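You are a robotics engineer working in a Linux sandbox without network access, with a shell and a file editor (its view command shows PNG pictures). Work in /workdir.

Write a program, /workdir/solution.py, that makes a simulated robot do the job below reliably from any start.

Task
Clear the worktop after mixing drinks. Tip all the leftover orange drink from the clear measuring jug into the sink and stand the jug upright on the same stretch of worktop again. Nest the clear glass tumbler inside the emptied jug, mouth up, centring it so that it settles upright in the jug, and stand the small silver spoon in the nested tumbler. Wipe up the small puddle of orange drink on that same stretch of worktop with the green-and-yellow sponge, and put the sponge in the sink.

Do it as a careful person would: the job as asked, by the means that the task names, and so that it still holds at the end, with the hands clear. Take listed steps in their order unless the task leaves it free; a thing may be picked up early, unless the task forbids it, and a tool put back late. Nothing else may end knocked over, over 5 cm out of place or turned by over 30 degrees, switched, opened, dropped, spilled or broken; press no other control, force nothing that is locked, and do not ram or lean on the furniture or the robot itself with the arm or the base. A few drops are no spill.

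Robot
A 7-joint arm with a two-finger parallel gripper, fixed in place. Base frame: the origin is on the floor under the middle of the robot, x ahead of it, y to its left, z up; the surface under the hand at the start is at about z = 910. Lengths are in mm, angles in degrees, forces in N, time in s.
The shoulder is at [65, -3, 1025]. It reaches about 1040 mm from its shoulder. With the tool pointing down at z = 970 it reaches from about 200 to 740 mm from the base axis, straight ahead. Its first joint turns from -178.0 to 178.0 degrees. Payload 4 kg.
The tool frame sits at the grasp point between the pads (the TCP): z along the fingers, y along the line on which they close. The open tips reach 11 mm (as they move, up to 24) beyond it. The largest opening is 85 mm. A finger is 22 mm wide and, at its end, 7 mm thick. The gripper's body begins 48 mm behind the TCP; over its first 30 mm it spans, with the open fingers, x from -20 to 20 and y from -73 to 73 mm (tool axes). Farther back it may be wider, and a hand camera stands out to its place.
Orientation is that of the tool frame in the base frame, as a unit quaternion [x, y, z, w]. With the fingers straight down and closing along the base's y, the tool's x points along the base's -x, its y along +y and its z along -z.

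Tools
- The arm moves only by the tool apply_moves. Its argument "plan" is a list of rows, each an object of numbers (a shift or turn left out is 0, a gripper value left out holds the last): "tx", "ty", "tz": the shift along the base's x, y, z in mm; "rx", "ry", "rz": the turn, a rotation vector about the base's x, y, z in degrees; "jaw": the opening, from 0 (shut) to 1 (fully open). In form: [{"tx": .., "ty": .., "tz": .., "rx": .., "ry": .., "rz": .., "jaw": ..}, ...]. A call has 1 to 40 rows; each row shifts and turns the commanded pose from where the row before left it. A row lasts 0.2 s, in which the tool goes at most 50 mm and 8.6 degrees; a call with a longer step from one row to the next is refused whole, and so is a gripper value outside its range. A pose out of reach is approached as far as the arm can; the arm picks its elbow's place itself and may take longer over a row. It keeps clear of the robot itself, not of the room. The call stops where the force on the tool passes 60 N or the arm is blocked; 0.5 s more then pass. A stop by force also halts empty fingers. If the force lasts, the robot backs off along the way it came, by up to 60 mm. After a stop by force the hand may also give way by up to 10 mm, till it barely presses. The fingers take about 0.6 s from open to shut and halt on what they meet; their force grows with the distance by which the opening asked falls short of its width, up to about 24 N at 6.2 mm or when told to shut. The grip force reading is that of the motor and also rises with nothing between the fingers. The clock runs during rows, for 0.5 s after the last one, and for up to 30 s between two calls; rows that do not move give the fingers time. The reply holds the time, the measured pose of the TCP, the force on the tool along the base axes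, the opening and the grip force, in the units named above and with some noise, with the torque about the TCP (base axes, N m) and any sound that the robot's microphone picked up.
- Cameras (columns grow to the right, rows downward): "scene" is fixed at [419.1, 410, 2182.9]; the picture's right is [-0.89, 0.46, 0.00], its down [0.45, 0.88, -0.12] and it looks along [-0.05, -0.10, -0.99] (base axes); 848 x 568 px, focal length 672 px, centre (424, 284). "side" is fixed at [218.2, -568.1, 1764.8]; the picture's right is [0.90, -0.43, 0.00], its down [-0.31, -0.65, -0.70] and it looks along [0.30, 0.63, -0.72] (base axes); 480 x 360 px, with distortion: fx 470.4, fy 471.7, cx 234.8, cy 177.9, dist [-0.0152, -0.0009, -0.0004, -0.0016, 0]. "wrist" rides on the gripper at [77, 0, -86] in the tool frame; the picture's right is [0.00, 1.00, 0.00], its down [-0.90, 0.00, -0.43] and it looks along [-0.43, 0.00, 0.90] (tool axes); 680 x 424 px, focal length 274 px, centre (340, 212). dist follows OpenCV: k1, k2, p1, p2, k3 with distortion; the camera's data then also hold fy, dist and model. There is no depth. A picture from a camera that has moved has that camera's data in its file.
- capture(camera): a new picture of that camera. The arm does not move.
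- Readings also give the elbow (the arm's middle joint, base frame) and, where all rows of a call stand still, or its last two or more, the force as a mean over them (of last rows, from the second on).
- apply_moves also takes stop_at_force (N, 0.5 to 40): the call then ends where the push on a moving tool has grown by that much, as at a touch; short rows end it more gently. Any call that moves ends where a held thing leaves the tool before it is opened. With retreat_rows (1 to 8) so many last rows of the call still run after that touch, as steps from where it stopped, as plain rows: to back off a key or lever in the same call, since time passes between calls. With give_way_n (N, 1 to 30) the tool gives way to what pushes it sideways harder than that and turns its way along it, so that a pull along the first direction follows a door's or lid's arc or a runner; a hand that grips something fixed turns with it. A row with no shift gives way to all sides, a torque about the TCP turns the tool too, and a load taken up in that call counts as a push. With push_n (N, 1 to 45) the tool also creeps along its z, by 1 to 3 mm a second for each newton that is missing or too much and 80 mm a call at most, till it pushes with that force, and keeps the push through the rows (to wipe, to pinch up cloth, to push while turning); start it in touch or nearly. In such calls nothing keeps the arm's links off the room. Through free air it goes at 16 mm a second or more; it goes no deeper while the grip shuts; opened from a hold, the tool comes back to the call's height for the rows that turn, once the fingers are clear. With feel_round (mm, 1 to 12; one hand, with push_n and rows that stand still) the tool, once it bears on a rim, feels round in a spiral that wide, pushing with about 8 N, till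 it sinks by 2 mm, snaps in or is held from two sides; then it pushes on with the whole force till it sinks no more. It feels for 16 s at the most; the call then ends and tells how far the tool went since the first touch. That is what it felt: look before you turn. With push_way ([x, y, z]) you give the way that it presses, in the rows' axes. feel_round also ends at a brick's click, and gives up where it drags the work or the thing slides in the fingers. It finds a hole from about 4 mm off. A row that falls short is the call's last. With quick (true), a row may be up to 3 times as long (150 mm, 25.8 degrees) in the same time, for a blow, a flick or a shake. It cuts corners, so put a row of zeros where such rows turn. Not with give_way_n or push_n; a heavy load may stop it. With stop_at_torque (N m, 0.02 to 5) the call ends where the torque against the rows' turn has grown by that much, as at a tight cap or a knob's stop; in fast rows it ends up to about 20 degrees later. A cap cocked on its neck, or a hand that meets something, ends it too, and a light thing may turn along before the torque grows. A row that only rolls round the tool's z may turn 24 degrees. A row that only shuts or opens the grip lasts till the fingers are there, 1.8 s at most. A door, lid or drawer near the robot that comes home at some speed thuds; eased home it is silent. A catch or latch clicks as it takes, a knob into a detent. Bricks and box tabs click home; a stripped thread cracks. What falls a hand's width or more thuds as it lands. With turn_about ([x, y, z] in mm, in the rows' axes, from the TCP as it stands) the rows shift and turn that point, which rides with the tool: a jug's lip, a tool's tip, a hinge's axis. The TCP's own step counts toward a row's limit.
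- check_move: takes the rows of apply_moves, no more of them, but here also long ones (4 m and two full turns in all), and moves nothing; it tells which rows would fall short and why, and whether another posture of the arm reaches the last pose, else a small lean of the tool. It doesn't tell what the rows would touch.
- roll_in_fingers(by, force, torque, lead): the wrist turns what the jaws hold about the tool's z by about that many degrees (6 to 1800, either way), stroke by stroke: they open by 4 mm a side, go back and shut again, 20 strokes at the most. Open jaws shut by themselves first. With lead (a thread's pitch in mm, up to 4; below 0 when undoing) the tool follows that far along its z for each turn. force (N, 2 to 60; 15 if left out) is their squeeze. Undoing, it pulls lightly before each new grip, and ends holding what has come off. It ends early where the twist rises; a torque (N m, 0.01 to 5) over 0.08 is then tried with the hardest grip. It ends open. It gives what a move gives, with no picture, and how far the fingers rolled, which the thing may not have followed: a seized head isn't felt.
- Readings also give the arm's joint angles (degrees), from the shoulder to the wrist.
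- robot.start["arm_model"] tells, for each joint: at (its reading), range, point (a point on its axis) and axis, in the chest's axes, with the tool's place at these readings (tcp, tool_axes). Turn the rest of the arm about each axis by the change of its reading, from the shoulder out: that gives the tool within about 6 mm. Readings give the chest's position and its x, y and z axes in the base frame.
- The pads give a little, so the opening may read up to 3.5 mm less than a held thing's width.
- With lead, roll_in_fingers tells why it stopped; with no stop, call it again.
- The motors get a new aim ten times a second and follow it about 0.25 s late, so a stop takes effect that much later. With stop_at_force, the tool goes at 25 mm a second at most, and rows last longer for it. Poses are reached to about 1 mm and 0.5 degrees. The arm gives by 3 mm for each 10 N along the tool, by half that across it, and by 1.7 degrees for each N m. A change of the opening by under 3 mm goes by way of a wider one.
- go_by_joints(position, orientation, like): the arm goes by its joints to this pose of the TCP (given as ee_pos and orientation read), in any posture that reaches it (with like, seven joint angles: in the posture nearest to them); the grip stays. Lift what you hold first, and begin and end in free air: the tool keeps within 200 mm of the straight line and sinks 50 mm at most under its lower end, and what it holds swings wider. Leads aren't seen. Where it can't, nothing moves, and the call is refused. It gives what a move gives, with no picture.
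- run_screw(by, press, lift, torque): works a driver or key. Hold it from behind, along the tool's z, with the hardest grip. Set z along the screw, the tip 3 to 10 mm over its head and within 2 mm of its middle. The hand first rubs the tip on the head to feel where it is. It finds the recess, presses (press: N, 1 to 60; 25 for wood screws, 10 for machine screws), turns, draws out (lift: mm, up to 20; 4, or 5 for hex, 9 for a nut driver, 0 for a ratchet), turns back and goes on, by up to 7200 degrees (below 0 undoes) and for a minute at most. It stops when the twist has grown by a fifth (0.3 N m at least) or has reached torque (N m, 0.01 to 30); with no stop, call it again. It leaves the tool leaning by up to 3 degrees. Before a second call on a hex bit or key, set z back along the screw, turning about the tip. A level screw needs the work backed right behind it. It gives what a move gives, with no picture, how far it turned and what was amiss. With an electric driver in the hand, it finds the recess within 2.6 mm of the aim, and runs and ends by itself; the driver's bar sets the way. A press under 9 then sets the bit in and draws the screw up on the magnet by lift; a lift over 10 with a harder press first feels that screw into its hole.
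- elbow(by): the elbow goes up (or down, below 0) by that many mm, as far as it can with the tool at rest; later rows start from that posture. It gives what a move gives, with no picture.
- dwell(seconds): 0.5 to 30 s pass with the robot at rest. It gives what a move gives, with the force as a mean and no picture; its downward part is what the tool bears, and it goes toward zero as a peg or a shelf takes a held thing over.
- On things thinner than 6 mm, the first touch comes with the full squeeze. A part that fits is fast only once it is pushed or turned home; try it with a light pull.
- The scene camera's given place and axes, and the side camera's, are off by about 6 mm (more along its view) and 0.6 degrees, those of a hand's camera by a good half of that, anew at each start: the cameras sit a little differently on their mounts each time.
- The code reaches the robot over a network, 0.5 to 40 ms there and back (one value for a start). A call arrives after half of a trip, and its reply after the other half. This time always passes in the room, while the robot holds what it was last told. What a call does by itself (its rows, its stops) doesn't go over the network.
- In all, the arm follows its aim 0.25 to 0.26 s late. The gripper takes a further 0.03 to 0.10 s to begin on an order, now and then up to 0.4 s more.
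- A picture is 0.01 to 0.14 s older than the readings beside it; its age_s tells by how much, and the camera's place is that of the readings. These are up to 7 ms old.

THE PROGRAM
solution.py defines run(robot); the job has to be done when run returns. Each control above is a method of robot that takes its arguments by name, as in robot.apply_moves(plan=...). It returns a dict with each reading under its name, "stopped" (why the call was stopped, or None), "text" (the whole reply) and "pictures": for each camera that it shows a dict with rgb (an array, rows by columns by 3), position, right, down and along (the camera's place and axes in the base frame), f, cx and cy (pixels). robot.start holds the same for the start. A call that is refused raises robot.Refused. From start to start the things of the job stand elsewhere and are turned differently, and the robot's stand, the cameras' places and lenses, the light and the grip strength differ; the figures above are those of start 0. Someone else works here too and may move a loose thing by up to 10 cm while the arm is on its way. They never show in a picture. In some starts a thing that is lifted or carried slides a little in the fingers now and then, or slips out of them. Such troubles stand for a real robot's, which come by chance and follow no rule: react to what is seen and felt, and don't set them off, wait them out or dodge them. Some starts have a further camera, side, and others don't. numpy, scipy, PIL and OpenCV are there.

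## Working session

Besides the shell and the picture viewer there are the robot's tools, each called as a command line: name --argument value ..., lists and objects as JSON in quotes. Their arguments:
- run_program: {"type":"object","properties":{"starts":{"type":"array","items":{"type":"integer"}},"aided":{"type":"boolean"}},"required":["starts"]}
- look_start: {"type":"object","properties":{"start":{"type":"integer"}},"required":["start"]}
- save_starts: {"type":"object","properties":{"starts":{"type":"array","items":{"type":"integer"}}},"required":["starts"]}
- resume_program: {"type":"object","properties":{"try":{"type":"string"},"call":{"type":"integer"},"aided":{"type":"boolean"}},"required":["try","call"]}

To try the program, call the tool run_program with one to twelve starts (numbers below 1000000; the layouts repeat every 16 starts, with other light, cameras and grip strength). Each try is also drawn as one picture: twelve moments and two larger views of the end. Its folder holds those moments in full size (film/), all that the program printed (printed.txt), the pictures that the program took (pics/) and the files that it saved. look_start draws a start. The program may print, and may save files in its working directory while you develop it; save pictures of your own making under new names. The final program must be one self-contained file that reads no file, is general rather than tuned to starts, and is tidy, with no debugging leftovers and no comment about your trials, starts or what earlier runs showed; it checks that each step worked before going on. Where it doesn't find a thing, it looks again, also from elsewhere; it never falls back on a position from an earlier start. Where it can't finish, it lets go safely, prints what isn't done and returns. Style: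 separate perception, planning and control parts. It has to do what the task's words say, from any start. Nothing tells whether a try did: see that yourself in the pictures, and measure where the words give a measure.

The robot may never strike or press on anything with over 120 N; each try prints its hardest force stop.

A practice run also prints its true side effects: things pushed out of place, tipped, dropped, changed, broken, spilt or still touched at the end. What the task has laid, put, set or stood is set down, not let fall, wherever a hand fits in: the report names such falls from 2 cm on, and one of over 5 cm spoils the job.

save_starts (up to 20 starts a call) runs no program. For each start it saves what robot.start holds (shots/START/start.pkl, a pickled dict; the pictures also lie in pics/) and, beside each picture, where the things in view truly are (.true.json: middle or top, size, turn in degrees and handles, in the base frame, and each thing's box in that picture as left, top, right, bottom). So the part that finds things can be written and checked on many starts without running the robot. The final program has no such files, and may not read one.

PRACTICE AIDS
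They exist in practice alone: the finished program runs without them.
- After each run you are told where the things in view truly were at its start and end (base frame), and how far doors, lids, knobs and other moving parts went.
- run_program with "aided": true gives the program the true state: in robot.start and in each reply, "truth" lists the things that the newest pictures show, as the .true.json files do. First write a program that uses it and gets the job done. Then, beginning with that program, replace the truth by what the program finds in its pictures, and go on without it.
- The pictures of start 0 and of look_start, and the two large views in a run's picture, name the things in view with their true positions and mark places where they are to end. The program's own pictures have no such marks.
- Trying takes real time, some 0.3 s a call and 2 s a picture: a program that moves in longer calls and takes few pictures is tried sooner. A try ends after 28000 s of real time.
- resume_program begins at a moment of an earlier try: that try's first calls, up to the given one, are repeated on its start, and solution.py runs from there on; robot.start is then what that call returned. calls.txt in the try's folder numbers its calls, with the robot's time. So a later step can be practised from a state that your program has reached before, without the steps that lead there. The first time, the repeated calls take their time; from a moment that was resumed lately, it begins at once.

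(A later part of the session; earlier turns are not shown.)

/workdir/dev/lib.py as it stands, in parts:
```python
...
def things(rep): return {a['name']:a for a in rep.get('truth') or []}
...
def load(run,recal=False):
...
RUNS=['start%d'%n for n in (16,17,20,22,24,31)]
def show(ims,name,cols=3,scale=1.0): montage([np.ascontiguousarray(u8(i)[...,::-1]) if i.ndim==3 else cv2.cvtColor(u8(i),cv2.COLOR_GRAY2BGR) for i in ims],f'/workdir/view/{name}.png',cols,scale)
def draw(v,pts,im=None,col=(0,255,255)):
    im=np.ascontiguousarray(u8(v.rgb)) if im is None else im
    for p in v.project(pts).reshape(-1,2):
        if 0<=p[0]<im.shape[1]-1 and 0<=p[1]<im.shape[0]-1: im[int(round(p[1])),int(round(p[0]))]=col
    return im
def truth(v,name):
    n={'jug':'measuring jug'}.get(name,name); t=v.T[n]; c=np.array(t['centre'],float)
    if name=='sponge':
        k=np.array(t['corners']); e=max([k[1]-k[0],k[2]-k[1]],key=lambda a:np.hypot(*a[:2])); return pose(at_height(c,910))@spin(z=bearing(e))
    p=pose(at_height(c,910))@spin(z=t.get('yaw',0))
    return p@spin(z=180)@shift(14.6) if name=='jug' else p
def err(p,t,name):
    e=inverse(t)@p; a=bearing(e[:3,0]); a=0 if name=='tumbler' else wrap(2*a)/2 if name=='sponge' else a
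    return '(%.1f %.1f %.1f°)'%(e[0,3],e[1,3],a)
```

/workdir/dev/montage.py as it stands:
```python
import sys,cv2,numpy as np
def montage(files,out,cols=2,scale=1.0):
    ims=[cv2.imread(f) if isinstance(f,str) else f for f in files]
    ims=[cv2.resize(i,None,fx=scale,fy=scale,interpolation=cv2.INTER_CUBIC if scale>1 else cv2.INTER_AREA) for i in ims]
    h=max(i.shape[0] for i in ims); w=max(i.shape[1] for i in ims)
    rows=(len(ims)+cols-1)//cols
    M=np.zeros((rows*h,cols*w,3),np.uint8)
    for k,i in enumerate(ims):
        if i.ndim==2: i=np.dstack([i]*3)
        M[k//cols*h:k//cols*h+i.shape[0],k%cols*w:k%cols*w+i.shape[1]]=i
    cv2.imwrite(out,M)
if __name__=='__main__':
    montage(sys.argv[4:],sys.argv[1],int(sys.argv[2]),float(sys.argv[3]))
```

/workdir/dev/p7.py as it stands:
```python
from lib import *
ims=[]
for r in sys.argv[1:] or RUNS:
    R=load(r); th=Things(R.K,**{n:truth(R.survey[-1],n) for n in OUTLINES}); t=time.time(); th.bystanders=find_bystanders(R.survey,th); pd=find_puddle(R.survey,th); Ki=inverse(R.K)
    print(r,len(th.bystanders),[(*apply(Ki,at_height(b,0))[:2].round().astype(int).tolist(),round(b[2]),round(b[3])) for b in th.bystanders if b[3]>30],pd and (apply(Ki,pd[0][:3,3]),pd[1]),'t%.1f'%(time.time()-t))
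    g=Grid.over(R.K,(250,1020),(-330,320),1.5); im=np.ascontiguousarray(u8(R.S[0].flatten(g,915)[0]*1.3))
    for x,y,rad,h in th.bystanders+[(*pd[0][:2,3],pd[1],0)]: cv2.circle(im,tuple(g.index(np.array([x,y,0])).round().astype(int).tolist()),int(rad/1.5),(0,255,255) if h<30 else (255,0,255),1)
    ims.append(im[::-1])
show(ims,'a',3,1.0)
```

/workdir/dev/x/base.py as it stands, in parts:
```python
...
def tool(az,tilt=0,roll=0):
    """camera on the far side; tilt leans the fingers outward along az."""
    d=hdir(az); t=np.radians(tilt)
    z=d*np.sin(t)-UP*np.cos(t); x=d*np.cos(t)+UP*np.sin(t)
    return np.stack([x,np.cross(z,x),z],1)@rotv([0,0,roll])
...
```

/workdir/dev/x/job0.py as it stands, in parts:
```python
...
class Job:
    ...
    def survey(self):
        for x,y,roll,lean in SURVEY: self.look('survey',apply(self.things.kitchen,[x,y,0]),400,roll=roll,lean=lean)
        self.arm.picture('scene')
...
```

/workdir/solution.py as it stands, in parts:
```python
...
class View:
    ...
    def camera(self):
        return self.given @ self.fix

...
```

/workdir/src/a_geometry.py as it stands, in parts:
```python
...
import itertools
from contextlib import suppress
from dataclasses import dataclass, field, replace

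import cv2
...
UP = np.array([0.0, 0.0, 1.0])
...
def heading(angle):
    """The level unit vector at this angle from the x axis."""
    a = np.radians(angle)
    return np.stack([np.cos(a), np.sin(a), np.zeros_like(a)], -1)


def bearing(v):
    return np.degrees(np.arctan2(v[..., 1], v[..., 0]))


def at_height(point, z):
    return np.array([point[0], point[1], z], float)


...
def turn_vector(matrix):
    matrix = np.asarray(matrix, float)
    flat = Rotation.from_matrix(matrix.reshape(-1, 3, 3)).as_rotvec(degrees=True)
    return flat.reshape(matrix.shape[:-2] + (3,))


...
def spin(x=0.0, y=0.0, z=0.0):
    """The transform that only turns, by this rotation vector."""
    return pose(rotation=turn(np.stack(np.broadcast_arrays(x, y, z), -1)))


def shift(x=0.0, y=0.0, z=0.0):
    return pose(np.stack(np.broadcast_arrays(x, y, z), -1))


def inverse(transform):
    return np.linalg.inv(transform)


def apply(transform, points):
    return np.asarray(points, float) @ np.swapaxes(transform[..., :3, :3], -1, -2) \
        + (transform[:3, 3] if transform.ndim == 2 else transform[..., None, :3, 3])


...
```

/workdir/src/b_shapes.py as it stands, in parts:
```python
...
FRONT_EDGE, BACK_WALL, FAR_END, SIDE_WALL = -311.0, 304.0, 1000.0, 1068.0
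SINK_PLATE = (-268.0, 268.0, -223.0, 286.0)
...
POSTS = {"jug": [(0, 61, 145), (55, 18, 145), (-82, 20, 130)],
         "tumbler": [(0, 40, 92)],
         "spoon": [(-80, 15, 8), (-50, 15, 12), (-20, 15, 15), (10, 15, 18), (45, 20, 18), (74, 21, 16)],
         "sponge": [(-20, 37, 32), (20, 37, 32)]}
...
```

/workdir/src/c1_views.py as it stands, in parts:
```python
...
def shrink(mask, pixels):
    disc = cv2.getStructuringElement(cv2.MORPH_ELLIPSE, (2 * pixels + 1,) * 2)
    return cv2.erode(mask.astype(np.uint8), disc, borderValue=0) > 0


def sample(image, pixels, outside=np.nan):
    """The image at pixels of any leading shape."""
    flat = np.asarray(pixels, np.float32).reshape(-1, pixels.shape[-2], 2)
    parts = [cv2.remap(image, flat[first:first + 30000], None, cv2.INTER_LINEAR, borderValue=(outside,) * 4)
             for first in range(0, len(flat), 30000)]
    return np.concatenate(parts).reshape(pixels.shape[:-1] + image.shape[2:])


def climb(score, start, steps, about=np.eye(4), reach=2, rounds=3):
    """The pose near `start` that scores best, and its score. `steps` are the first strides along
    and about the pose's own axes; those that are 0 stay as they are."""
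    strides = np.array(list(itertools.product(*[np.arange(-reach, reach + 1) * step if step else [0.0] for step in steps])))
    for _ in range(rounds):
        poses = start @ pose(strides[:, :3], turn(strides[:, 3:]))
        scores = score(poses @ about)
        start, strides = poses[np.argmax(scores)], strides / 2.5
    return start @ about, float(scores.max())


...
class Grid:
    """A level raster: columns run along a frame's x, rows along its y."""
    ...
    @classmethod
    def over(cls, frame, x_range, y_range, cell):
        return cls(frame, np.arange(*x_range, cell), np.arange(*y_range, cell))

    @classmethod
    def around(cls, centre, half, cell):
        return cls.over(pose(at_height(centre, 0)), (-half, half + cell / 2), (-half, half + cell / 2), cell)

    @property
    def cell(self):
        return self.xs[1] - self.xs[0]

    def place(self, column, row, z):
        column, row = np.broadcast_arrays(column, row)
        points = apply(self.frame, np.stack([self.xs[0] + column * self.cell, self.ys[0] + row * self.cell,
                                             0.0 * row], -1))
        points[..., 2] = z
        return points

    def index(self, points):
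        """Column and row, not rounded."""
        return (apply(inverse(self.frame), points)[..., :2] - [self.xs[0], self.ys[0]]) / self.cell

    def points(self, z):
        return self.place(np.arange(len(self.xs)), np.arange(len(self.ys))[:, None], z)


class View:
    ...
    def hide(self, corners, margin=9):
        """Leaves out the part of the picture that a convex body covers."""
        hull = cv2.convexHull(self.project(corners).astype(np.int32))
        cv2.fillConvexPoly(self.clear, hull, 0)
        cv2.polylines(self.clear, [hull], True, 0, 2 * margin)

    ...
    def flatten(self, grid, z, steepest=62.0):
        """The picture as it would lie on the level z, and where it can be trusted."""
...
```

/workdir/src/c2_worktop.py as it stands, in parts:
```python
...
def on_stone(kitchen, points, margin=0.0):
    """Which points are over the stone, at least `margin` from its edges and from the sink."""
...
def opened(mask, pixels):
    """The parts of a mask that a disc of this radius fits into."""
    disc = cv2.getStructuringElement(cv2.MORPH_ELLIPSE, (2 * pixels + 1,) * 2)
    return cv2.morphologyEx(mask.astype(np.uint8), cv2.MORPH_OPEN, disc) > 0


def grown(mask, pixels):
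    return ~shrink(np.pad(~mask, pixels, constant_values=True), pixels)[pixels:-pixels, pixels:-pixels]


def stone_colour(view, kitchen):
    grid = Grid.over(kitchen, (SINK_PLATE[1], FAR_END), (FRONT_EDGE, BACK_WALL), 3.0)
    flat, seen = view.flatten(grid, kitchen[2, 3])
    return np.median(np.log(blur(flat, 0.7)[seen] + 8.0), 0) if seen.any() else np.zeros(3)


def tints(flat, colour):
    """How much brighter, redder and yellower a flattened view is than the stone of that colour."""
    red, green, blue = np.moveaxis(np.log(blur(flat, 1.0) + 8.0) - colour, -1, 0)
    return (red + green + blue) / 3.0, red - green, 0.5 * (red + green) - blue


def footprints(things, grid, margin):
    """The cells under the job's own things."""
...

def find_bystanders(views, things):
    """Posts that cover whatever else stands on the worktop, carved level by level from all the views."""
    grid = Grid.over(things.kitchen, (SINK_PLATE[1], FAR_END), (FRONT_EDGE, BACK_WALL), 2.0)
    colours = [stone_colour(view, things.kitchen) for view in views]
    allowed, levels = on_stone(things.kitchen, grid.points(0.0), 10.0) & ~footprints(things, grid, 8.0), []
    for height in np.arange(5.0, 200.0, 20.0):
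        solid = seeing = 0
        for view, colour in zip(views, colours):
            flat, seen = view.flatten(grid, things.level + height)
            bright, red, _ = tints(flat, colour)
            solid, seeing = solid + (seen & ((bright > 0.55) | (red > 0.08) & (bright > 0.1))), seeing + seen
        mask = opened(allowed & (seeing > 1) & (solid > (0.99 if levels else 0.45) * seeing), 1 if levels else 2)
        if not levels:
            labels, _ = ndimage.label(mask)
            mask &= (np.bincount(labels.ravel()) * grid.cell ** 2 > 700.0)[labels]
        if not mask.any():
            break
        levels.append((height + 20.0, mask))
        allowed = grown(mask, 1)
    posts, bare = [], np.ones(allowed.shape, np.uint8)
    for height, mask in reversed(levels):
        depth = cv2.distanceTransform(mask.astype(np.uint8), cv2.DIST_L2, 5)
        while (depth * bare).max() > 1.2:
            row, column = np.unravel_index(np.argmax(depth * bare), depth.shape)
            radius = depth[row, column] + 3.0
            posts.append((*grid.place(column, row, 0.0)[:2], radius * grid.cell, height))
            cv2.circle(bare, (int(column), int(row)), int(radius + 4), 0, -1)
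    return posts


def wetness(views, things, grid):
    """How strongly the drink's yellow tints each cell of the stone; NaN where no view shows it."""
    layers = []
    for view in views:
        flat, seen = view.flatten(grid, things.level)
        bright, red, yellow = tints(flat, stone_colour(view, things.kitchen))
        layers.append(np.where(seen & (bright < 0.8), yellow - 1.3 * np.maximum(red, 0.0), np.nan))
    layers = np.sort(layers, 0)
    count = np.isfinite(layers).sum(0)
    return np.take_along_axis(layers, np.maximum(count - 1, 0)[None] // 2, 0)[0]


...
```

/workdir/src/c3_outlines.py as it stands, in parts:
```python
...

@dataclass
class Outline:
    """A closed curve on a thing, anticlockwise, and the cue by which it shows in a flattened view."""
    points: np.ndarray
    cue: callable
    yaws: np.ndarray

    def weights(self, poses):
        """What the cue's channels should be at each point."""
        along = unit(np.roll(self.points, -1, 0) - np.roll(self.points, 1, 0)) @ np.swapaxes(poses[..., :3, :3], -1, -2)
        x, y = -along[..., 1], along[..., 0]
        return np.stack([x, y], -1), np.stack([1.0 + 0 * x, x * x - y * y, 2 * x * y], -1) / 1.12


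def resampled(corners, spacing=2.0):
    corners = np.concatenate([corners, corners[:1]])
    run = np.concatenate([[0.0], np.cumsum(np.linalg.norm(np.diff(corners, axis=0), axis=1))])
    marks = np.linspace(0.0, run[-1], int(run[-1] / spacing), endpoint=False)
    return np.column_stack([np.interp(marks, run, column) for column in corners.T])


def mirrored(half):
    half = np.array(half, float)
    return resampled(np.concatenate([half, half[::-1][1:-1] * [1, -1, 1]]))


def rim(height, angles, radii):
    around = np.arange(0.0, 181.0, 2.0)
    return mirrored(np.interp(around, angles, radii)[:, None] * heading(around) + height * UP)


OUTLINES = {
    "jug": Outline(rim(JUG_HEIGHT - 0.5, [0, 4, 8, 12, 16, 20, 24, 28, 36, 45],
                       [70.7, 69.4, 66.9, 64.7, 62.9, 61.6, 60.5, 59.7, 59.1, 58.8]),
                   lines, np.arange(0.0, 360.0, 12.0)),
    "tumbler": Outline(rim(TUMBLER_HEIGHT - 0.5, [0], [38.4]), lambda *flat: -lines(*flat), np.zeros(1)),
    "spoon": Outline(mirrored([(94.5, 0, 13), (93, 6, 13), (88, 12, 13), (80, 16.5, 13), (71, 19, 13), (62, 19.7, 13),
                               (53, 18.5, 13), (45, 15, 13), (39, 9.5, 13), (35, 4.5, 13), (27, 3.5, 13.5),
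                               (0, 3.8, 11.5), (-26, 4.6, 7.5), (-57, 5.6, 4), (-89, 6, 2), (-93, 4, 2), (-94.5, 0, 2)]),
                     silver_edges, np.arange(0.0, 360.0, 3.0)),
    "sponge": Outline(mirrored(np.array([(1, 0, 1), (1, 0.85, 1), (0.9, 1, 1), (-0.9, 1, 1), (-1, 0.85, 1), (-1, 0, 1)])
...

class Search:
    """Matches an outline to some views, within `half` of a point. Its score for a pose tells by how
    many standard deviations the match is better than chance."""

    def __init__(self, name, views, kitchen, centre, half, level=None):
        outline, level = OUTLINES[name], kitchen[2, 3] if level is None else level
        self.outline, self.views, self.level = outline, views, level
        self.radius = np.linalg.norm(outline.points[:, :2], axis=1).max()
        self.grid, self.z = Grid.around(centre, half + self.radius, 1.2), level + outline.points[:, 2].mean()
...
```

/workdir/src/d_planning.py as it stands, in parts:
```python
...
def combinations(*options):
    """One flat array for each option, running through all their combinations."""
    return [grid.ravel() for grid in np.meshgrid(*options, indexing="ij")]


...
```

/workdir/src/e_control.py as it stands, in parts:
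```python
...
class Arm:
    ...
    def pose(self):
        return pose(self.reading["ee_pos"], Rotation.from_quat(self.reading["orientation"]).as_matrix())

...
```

View /workdir/view/a.png

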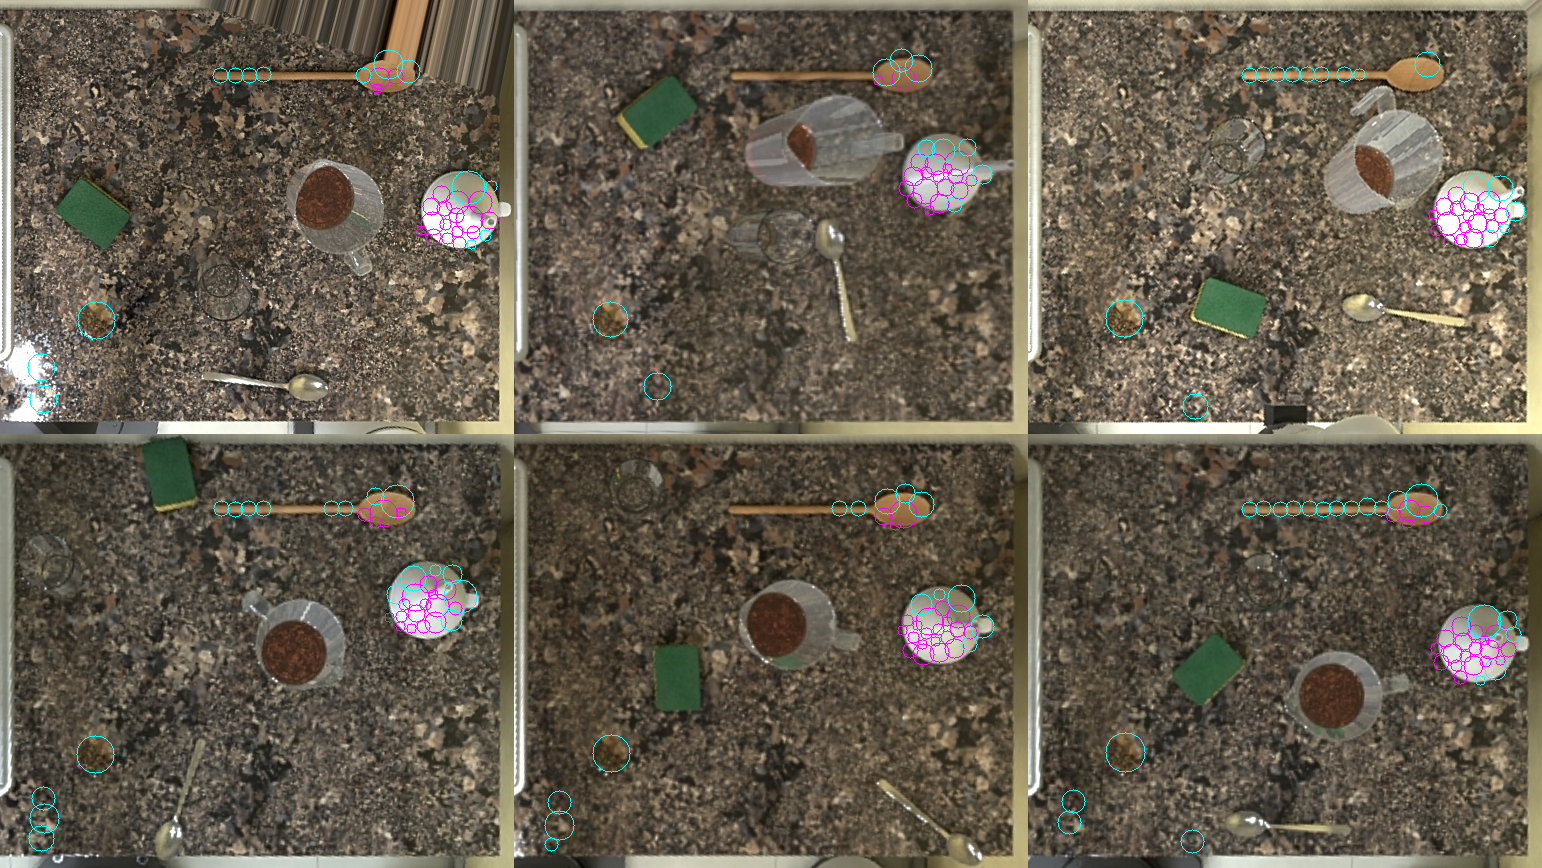

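```bash
cd /workdir && python3 - <<'E'
p='/workdir/src/c2_worktop.py'; s=open(p).read()
a=s.index('def find_bystanders'); b=s.index('def wetness')
s=s[:a]+'''def hull(name, place):
    """Corners of a convex body round a thing."""
    ring = heading(np.arange(0, 360, 30.0))
    return apply(place, np.concatenate([[x, 0, z] + radius * ring for x, radius, top in POSTS[name] for z in (0, top)]))


def circles(mask):
    """A few circles (column, row, radius) that cover a mask closely."""
    labels, count = ndimage.label(mask)
    for label in range(1, count + 1):
        cells = np.argwhere(labels == label)[:, ::-1].astype(np.float32)
        along = cells @ np.linalg.svd(cells - cells.mean(0), full_matrices=False)[2][0]
        length = np.ptp(along) + 1.0
        pieces = max(1, int(length / max(len(cells) / length, 12.0)))
        piece = ((along - along.min()) / length * pieces).astype(int)
        for k in np.unique(piece):
            centre, radius = cv2.minEnclosingCircle(cells[piece == k])
            yield *centre, radius


def find_bystanders(views, things):
    """Posts that cover whatever else stands on the worktop, carved level by level from all the views."""
    grid = Grid.over(things.kitchen, (SINK_PLATE[1], FAR_END), (FRONT_EDGE, BACK_WALL), 2.0)
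    views = [view.without(hull("jug", things.jug)) for view in views]
    colours = [stone_colour(view, things.kitchen) for view in views]
    allowed, posts = on_stone(things.kitchen, grid.points(0.0), 10.0) & ~footprints(things, grid, 8.0), []
    for height in (7.0, *np.arange(30.0, 200.0, 20.0)):
        solid = seeing = 0
        for view, colour in zip(views, colours):
            flat, seen = view.flatten(grid, things.level + height)
            bright, red, _ = tints(flat, colour)
            solid, seeing = solid + (seen & ((bright > 0.5) | (red > 0.06) & (bright > 0.0))), seeing + seen
        mask = opened(allowed & (seeing > 1) & (solid > (0.99 if posts else 0.7) * seeing), 1)
        if not posts:
            labels, _ = ndimage.label(mask)
            mask &= (np.bincount(labels.ravel()) * grid.cell ** 2 > 500.0)[labels]
        if not mask.any():
            break
        posts += [(*grid.place(column, row, 0.0)[:2], radius * grid.cell + 2.0, height + 16.0)
                  for column, row, radius in circles(mask)]
        allowed = grown(mask, 1)
    return posts


'''+s[b:]
open(p,'w').write(s)
p='/workdir/src/c1_views.py'; s=open(p).read()
s=s.replace('''    @property
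    def place(self):
        return self.camera[:3, 3]
''','''    def without(self, corners):
        view = copy(self)
        view.clear = self.clear.copy()
        if (apply(inverse(self.camera), corners)[:, 2] > 5.0).all():
            view.hide(corners, 2)
        return view

    @property
    def place(self):
        return self.camera[:3, 3]
''')
open(p,'w').write(s)
p='/workdir/src/a_geometry.py'; s=open(p).read()
s=s.replace('from contextlib import suppress\n','from contextlib import suppress\nfrom copy import copy\n'); open(p,'w').write(s)
E
sed -i 's/find_bystanders(R.survey,th)/find_bystanders(R.survey+R.S[:2],th)/' dev/p7.py; timeout 200 python3 dev/p7.py | cut -c1-260
```

```text
   # puddle 0.08
start16 35 [(320, -271, 4, 46), (933, 4, 56, 46), (831, 196, 22, 46), (799, 198, 20, 46), (913, -5, 40, 66), (934, -11, 38, 66), (966, 29, 10, 66), (902, -13, 30, 86), (929, -13, 30, 86), (963, 28, 9, 86), (898, -23, 27, 106), (933, -13, 25, 106), (962, 27, 10
   # puddle 0.089
start17 26 [(882, 54, 52, 46), (832, 196, 20, 46), (808, 196, 18, 46), (690, 201, 14, 46), (748, 202, 12, 46), (875, 48, 45, 66), (819, 183, 7, 66), (858, 32, 30, 86), (882, 48, 25, 86), (851, 26, 19, 106), (869, 39, 16, 106), (888, 56, 13, 106), (847, 19, 7, 
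   # puddle 0.091
start20 33 [(910, 0, 54, 46), (841, 196, 19, 46), (819, 201, 22, 46), (796, 208, 18, 46), (899, -5, 47, 66), (822, 188, 18, 66), (794, 202, 18, 66), (821, 211, 7, 66), (878, -16, 31, 86), (911, 2, 25, 86), (928, -19, 4, 86), (808, 189, 6, 86), (870, -19, 20, 1
   # puddle 0.092
start22 25 [(884, 61, 52, 46), (807, 195, 19, 46), (833, 197, 20, 46), (877, 56, 47, 66), (819, 183, 7, 66), (856, 44, 27, 86), (886, 62, 25, 86), (848, 41, 16, 106), (874, 48, 18, 106), (891, 70, 14, 106), (890, 70, 16, 126), (886, 63, 9, 146)] (array([ 391.8
   # puddle 0.108
start24 26 [(884, 26, 55, 46), (921, 50, 10, 46), (807, 196, 19, 46), (831, 196, 19, 46), (873, 21, 45, 66), (818, 183, 4, 66), (868, 16, 40, 86), (847, -1, 21, 106), (866, 14, 17, 106), (889, 28, 13, 106), (843, -3, 9, 126), (888, 31, 14, 126), (885, 26, 10, 
   # puddle 0.095
start31 29 [(919, 3, 58, 46), (806, 197, 19, 46), (832, 197, 20, 46), (910, -4, 52, 66), (820, 183, 4, 66), (886, -15, 32, 86), (923, -2, 29, 86), (878, -19, 22, 106), (908, -10, 21, 106), (931, 9, 17, 106), (893, -22, 15, 126), (914, -5, 15, 126), (931, 12, 1
```

View /workdir/view/a.png

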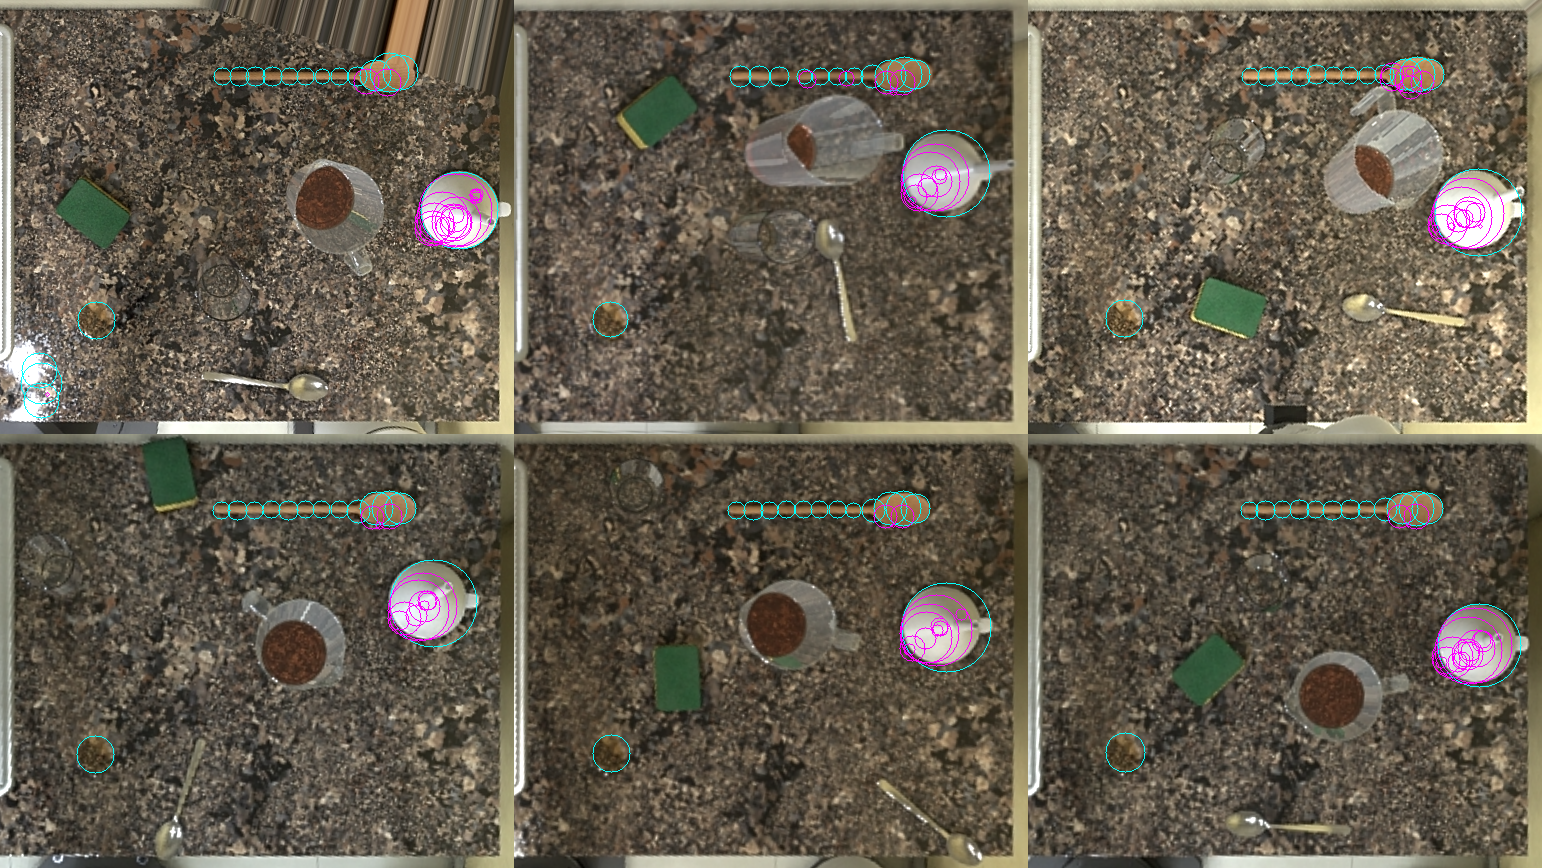

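```bash
cd /workdir && python3 - <<'E'
p='/workdir/src/c2_worktop.py'; s=open(p).read()
a=s.index('        solid = seeing = 0'); b=s.index('        if not mask.any():')
s=s[:a]+'''        white = wooden = seeing = 0
        for view, colour in zip(views, colours):
            flat, seen = view.flatten(grid, things.level + height)
            bright, red, _ = tints(flat, colour)
            wood = seen & (red > 0.06) & (bright > 0.0)
            white, wooden, seeing = white + (seen & (bright > 0.5) & ~wood), wooden + wood, seeing + seen
        if posts:
            mask = opened(allowed & (seeing > 1) & (white == seeing), 1)
        else:
            # Glare is white in a view or two, but not in three.
            mask = opened(allowed & ((white > np.maximum(0.7 * seeing, 2)) | (wooden > 0.6 * seeing)), 1)
            labels, _ = ndimage.label(mask)
            mask &= (np.bincount(labels.ravel()) * grid.cell ** 2 > 500.0)[labels]
'''+s[b:]
open(p,'w').write(s)
p='/workdir/src/c3_outlines.py'; s=open(p).read()
a=s.index('    def weights(self, poses):'); b=s.index('def resampled')
s=s[:a].rstrip()+'\n\n\n'+s[b:]
s=s.replace('''    """A closed curve on a thing, anticlockwise, and the cue by which it shows in a flattened view."""''','''    """A closed curve on a thing, the cue by which it shows, and the turns to try it in."""''')
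s=s[:s.index('class Search:')]+'''@dataclass
class Layer:
    """A cue over a raster, where the raster can be trusted, and how points in the room fall on it."""
    cue: np.ndarray
    seen: np.ndarray
    project: callable


def picture_layer(view, outline, cell):
    """The cue in the picture itself, whose pixels are about `cell` wide on the thing."""
    return Layer(outline.cue(view.rgb, view.clear > 0, cell), shrink(view.clear, 2).astype(np.float32), view.project)


def flat_layer(view, outline, grid, z, where=True):
    flat, seen = view.flatten(grid, z)
    seen &= where

    def project(points):
        rays = points - view.place
        return grid.index(view.place + rays * (z - view.place[2]) / np.minimum(rays[..., 2:], -1.0))

    return Layer(outline.cue(flat, seen, grid.cell), shrink(seen, 2).astype(np.float32), project)


def wanted(cells, channels):
    """What a cue's channels should be along a closed curve: for edges two, for lines three."""
    along = np.roll(cells, -1, -2) - np.roll(cells, 1, -2)
    clockwise = (cells[..., 0] * along[..., 1]).sum(-1)[..., None] < 0
    y, x = np.moveaxis(along, -1, 0) * np.where(clockwise, -1.0, 1.0) / (np.linalg.norm(along, axis=-1) + 1e-6)
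    return np.stack([-x, y] if channels == 2 else [0.9 + 0 * x, 0.9 * (x * x - y * y), -1.8 * x * y], -1)


def likeness(outline, layers, poses):
    """By how many standard deviations the outline matches better than by chance, in each pose."""
    points, match, seen = apply(poses, outline.points), 0.0, 0.3 * len(outline.points)
    for layer in layers:
        cells = layer.project(points).astype(np.float32)
        match = match + (sample(layer.cue, cells, 0.0) * wanted(cells, layer.cue.shape[-1])).sum((-1, -2))
        seen = seen + sample(layer.seen, cells, 0.0).sum(-1)
    return match / np.sqrt(0.5 * seen)


def sweep(outline, layers, grid, level, count):
    """The best few poses on a level, apart from one another, out of all on the raster."""
    side = int(np.abs(outline.points[:, :2]).max() * 1.2 / grid.cell) + 1
    cue = sum(layer.cue for layer in layers) / np.sqrt(sum(layer.seen for layer in layers) + 0.3)[..., None]
    best, yaws = np.full(cue.shape[:2], -np.inf, np.float32), np.zeros(cue.shape[:2])
    cue = np.pad(cue, ((side, side), (side, side), (0, 0)))
    for yaw in outline.yaws:
        cells = apply(spin(z=yaw), outline.points)[:, :2] / grid.cell + side
        kernel = np.zeros((2 * side + 1, 2 * side + 1, cue.shape[-1]), np.float32)
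        kernel[tuple(np.rint(cells).astype(int).T[::-1])] = wanted(cells, cue.shape[-1])
        scores = cv2.matchTemplate(cue, kernel, cv2.TM_CCORR)
        yaws[scores > best], best = yaw, np.maximum(scores, best)
    for _ in range(count):
        row, column = np.unravel_index(np.argmax(best), best.shape)
        yield pose(grid.place(column, row, level)) @ spin(z=yaws[row, column])
        cv2.circle(best, (int(column), int(row)), 10, -1e9, -1)


def find(name, views, kitchen, centre, half, expected=None, raised=0.0):
    """The pose and the score of the best match for an upright thing within about `half` of a point.
    A match at the expected pose is preferred to one elsewhere that is only a little better."""
    outline, level = OUTLINES[name], kitchen[2, 3] + raised
    grid, z = Grid.around(centre, half + 60.0, 1.2), level + outline.points[:, 2].mean()
    where = on_stone(kitchen, grid.points(z), 3.0) if name == "spoon" else True
    layers = [flat_layer(view, outline, grid, z, where) for view in views]
    twist = np.ptp(outline.yaws[:2]) / 3.0

    def polish(start):
        return climb(lambda poses: likeness(outline, layers, poses), start, [1.2, 1.2, 0, 0, 0, twist])

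    found, score = max(map(polish, sweep(outline, layers, grid, level, 5)), key=lambda result: result[1])
    if expected is not None:
        near, near_score = polish(pose(at_height(expected[:3, 3], level)) @ spin(z=bearing(expected[:3, 0])))
        if near_score > score - 2.5:
            return near, near_score
    return found, score


def find_in_hand(name, view, tool, grasp):
    """How a thing sits in the fingers now, which it may have slid and turned between; and the score."""
    outline = OUTLINES[name]
    layers = [picture_layer(view, outline, 0.6)]

    def score(poses):
        slid = inverse(tool) @ poses @ grasp
        doubt = np.linalg.norm(slid[..., :3, 3], axis=-1) / 40.0 + np.linalg.norm(turn_vector(slid[..., :3, :3]), axis=-1) / 40.0
        return likeness(outline, layers, poses) - doubt

    x, z, angle = combinations(np.arange(-16.0, 17.0, 2.0), np.arange(-6.0, 23.0, 2.0), np.arange(-30.0, 31.0, 2.0))
    slides = tool @ shift(x, 0.0, z) @ spin(y=angle)
    rough = score(slides @ inverse(grasp))
    held, best = max((climb(score, slides[k], [1.0, 1.0, 1.0, 1.0, 1.0, 1.0], inverse(grasp), reach=1, rounds=5, shrinking=1.3)
                      for k in np.argsort(-rough)[:6]), key=lambda result: result[1])
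    return inverse(held) @ tool, best
'''
open(p,'w').write(s)
p='/workdir/src/c1_views.py'; s=open(p).read()
s=s.replace('reach=2, rounds=3):','reach=2, rounds=3, shrinking=2.5):').replace('strides / 2.5','strides / shrinking'); open(p,'w').write(s)
E
cat > dev/p4.py <<'E'
from lib import *
for r in RUNS:
    R=load(r); print(r,end=' ')
    for n in sys.argv[1:]:
        t=time.time(); p,s=find(n,R.survey,R.K,apply(R.K,[640,0,0]),380); tr=truth(R.survey[-1],n)
        print(n,err(p,tr,n),'score %.1f'%s,'t%.1f'%(time.time()-t),end=' | ')
    print()
E
cat > dev/p8.py <<'E'
from lib import *
ims=[]; N=sys.argv[1]; TN={'jug':'measuring jug'}.get(N,N); C={'jug':[-14.6,0,72.5],'tumbler':[0,0,46],'spoon':[0,0,9]}[N]
for r in sys.argv[2:] or RUNS:
    R=load(r); G=None; out=[]
    for k,v in enumerate(R.V):
        if v.tag=='near '+N: P=truth(v,N)
        if v.tag=='gripped '+N: G=inverse(P)@v.tool
        if v.tag.split()[0] in('released','nested','trouble') or v.tag=='spoon left': G=None
        if G is not None and v.tag!='tipped':
            t=time.time(); g,s=find_in_hand(N,v,v.tool,G); H=v.tool@inverse(g); sl=G@np.eye(4); sl=inverse(g)@G; tt=v.T[TN]
            out.append('%s s%.1f slid%s%s dc%s tilt %.0f/%s'%(v.tag[:8],s,sl[:3,3].round().astype(int),turn_vector(sl[:3,:3]).round().astype(int),(apply(H,C)-tt['centre']).round().astype(int),np.degrees(np.arccos(H[2,2])),tt.get('tilt')))
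            if v.tag in('over place '+N,'poured','over jug','spoon over','lifted spoon'): ims.append(draw(v,apply(H,OUTLINES[N].points),draw(v,apply(v.tool@inverse(G),OUTLINES[N].points),col=(255,0,0))))
    print(r,'\n   '.join(out))
show(ims[:9],'a',3,1.0)
E
timeout 300 python3 dev/p4.py jug tumbler spoon sponge; timeout 250 python3 dev/p8.py jug
```

```text
start16 jug (-0.1 0.1 1.6°) score 39.1 t4.8 | tumbler (-0.5 -0.8 0.0°) score 24.2 t0.6 | spoon (-0.7 0.3 -0.2°) score 39.4 t5.5 | sponge (0.5 -0.4 0.0°) score 25.5 t2.0 | 
start17 jug (0.2 0.3 -0.6°) score 40.1 t4.1 | tumbler (-0.3 -0.3 0.0°) score 24.5 t0.7 | spoon (-0.2 0.5 -0.8°) score 44.3 t5.6 | sponge (-0.8 -0.7 0.1°) score 24.2 t1.9 | 
start20 jug (-1.2 -0.4 0.6°) score 34.7 t4.5 | tumbler (-0.7 -1.1 0.0°) score 24.8 t0.8 | spoon (-0.3 -0.6 -0.2°) score 45.2 t5.7 | sponge (-0.8 -0.9 -0.7°) score 27.6 t2.1 | 
start22 jug (1.2 0.6 -0.9°) score 37.8 t4.7 | tumbler (1.4 -0.4 0.0°) score 23.5 t0.8 | spoon (-2.2 0.4 -0.2°) score 32.8 t5.1 | sponge (1.0 -2.1 0.1°) score 24.1 t1.7 | 
start24 jug (0.1 0.4 0.6°) score 42.5 t3.9 | tumbler (-0.1 0.0 0.0°) score 23.4 t0.6 | spoon (-0.7 -0.9 0.2°) score 32.4 t5.1 | sponge (-0.1 0.1 -0.5°) score 34.5 t2.2 | 
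start31 jug (0.5 0.8 1.1°) score 37.0 t4.0 | tumbler (0.9 0.3 0.0°) score 23.2 t0.6 | spoon (-1.7 0.8 -0.0°) score 35.9 t5.2 | sponge (-0.4 0.8 -1.2°) score 36.6 t1.8 | Traceback (most recent call last):
  File "/workdir/dev/p8.py", line 8, in <module>
    if v.tag.split()[0] in('released','nested','trouble') or v.tag=='spoon left': G=None
       ~~~~~~~~~~~~~^^^
IndexError: list index out of range
```

View /workdir/view/a.png

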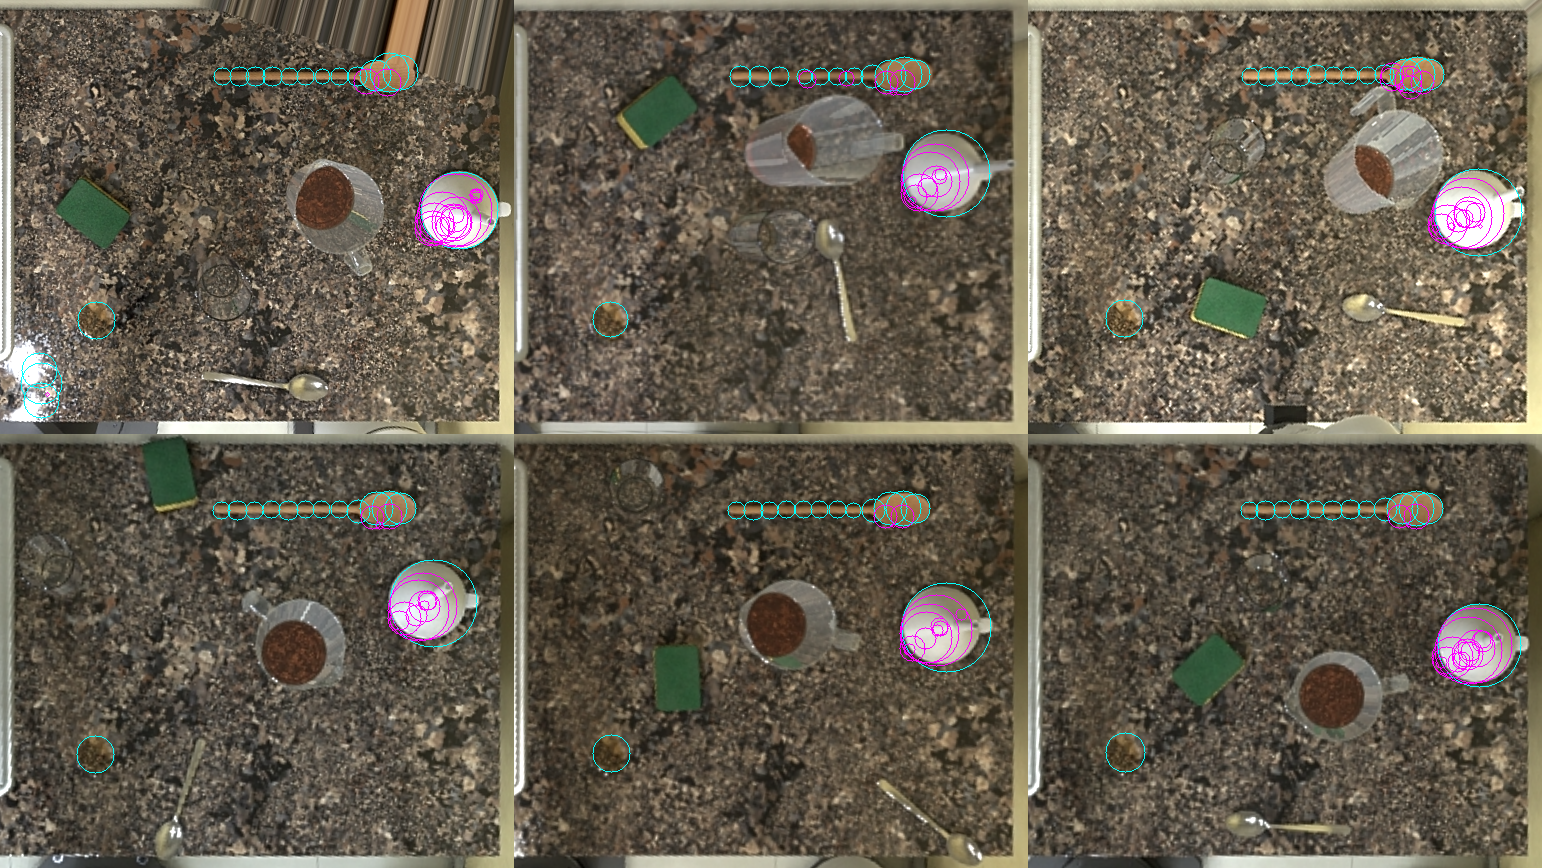

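```bash
cd /workdir && sed -i "s/v.tag.split()\[0\]/v.tag.split(' ')[0]/" dev/p8.py; timeout 250 python3 dev/p8.py jug
```

```text
start16 gripped  s11.6 slid[ 2  2 -1][ 2  0 -2] dc[ 0 -1  1] tilt 1/1
   lifted j s12.1 slid[1 2 1][ 2  0 -2] dc[1 1 0] tilt 2/1
   over sin s11.5 slid[ 0  1 -1][1 0 0] dc[-2 -1  1] tilt 1/1
   poured s11.4 slid[-1  1 -1][1 0 0] dc[-2  0  1] tilt 1/1
   over pla s11.7 slid[-3  0  0][-1  2  3] dc[-3  1 -1] tilt 2/4
start17 gripped  s13.2 slid[1 1 1][ 2 -2  0] dc[-1  2  0] tilt 2/1
   lifted j s10.6 slid[3 1 3][ 3  1 -3] dc[-3  0  1] tilt 1/3
   over sin s12.6 slid[2 1 2][ 2  2 -2] dc[-1 -1  2] tilt 2/3
   poured s12.4 slid[4 1 1][ 2  0 -3] dc[-1 -2  3] tilt 0/3
   over pla s11.5 slid[1 0 7][ 2 17 -3] dc[0 2 1] tilt 17/18
start20 gripped  s8.0 slid[7 1 0][ -1 -12   1] dc[-8  6  2] tilt 12/1
   lifted j s6.8 slid[ 0 -1  1][-1 -4 -2] dc[-3  1 -1] tilt 4/1
   over sin s10.1 slid[ 3 -2  2][-1 -2  1] dc[ 1  0 -1] tilt 2/1
   poured s10.4 slid[5 0 2][-1 -4  2] dc[ 1 -2 -1] tilt 3/1
   over pla s12.4 slid[-1 -1  7][-3 -2 -2] dc[-1 -5 -4] tilt 4/1
start22 gripped  s11.9 slid[ 3  2 -1][ 0 -1  0] dc[ 0 -1  1] tilt 1/0
   lifted j s10.0 slid[ 3  2 -4][ 2 -2 -1] dc[-2 -1  2] tilt 3/0
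start24 gripped  s11.0 slid[ 1 -2  0][-1 -4 -1] dc[ 1 -1  2] tilt 4/1
   lifted j s10.4 slid[ 4 -2  2][-1 -6  1] dc[ 1 -1  2] tilt 5/1
   over sin s10.4 slid[ 2 -1  0][ 1 -5 -1] dc[ 2 -1  2] tilt 4/1
   poured s10.9 slid[ 1 -2  1][-1 -3 -1] dc[1 0 2] tilt 3/1
   over pla s11.7 slid[ 2 -1  0][ 1 -4 -1] dc[ 1 -1  2] tilt 4/1
start31 gripped  s11.1 slid[1 0 3][2 0 0] dc[ 2  2 -2] tilt 2/0
   lifted j s10.1 slid[-2 -1  7][1 0 2] dc[ 2  4 -4] tilt 1/2
   over sin s11.3 slid[0 0 1][ 0 -2  0] dc[-3  2  0] tilt 2/2
   poured s10.7 slid[-2 -1  2][ 0 -4  2] dc[-4  4 -1] tilt 4/1
   over pla s9.8 slid[-2  0  3][ 0 -2  2] dc[-2  5 -1] tilt 2/4
```

View /workdir/view/a.png

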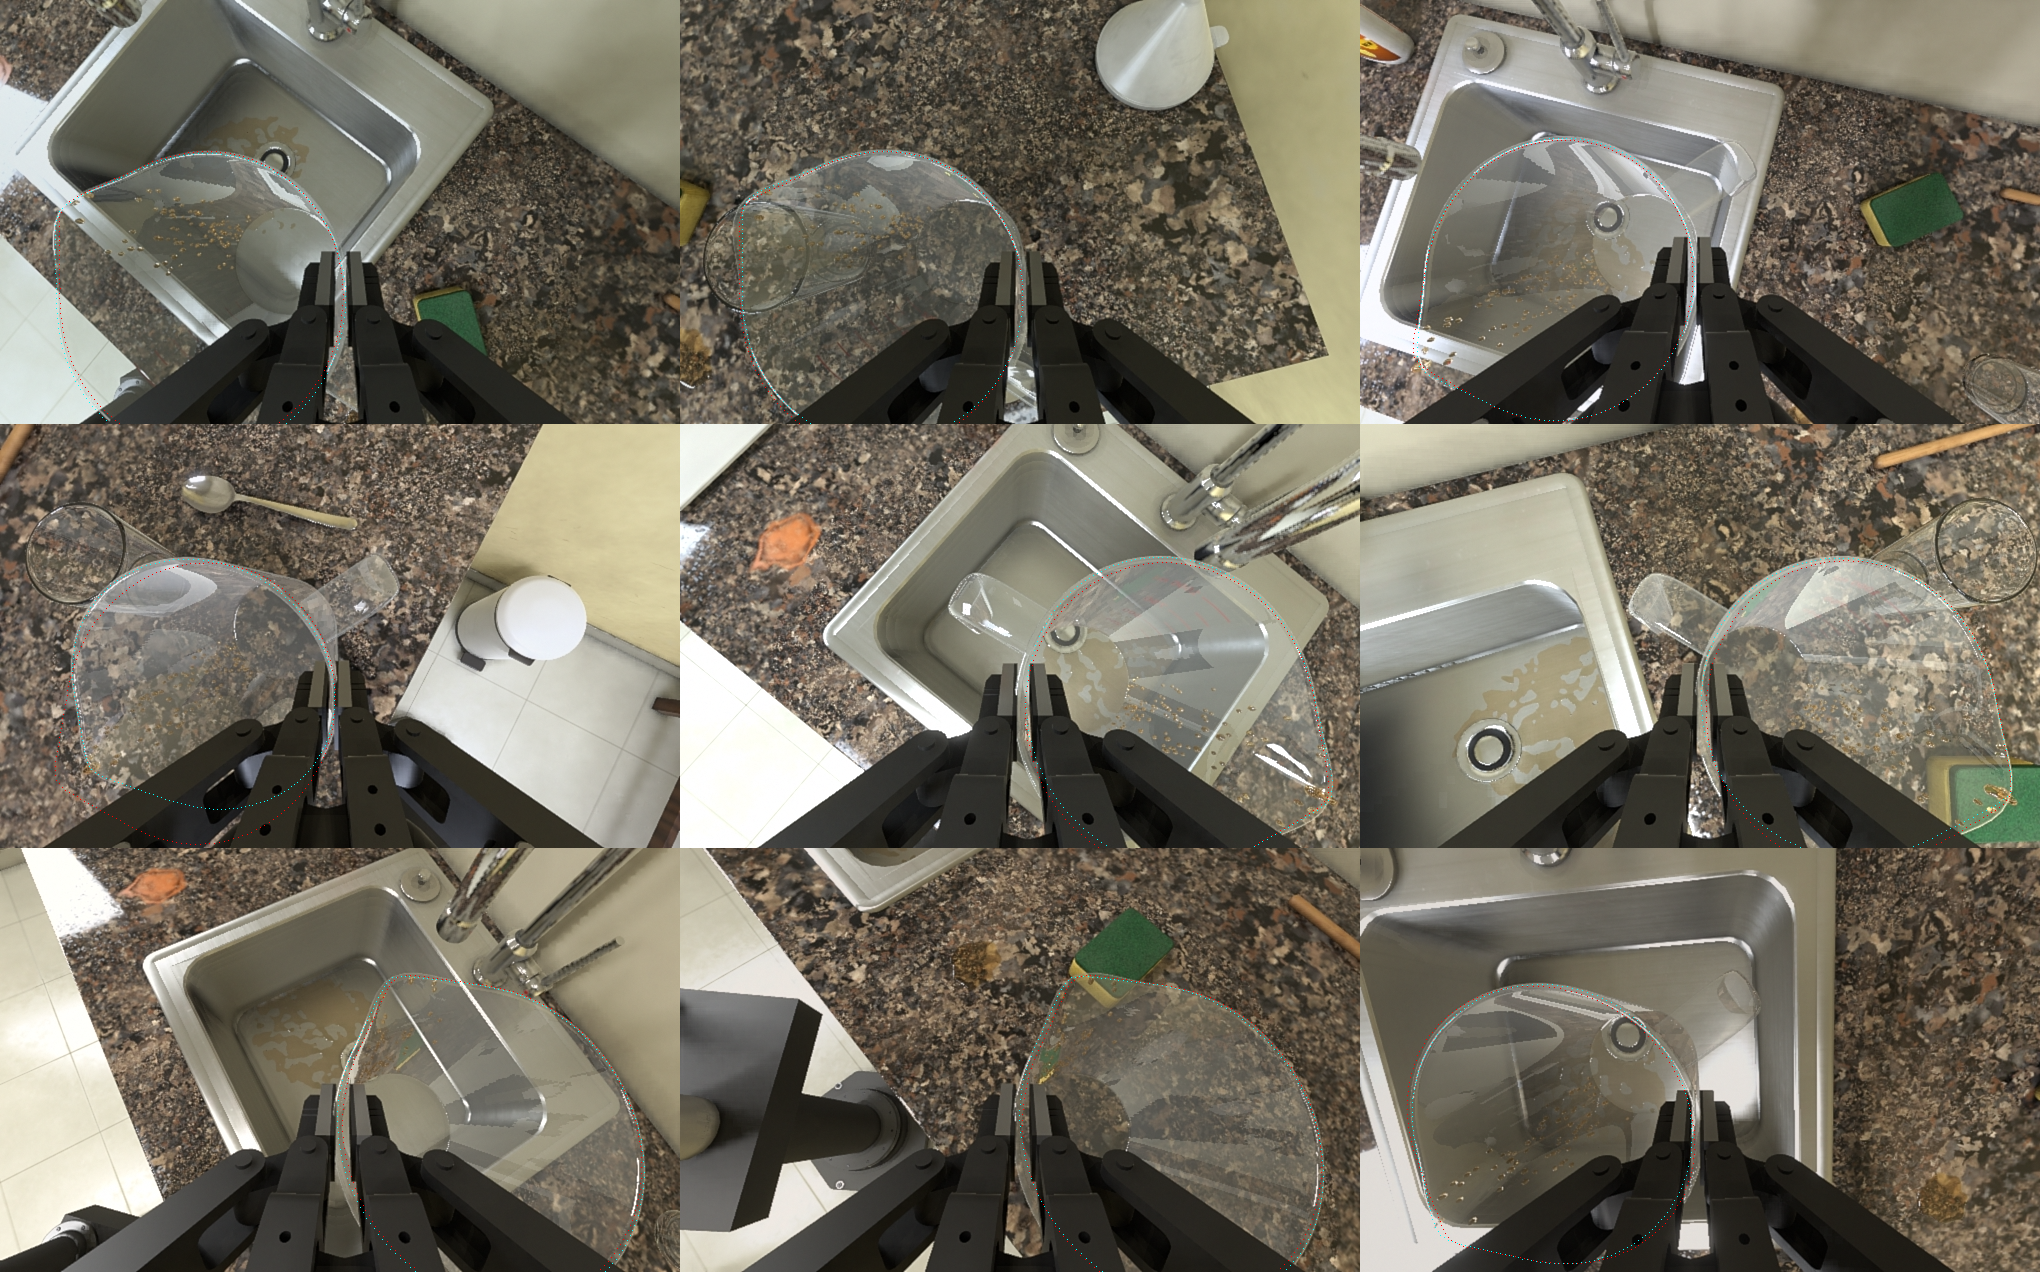

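```bash
cd /workdir && cat > dev/p9.py <<'E'
from lib import *
ims=[]
for r in RUNS:
    R=load(r)
    for v in R.V:
        if v.tag=='near jug': P=truth(v,'jug')
        if v.tag=='gripped jug': G=inverse(P)@v.tool
        if v.tag in('lifted jug','over place jug','poured') and r!='start22':
            H=v.tool@inverse(G); c=v.project(apply(H,[0,0,0])).astype(int); im=draw(v,apply(H,48*heading(np.arange(0,360,10.))+4*UP)); x0=int(np.clip(c[0]-110,0,460)); y0=int(np.clip(c[1]-110,0,200)); ims.append(im[y0:y0+200,x0:x0+220]*1.2)
show(ims,'a',6,1.4)
E
python3 dev/p9.py
```

```text
(no output)
```

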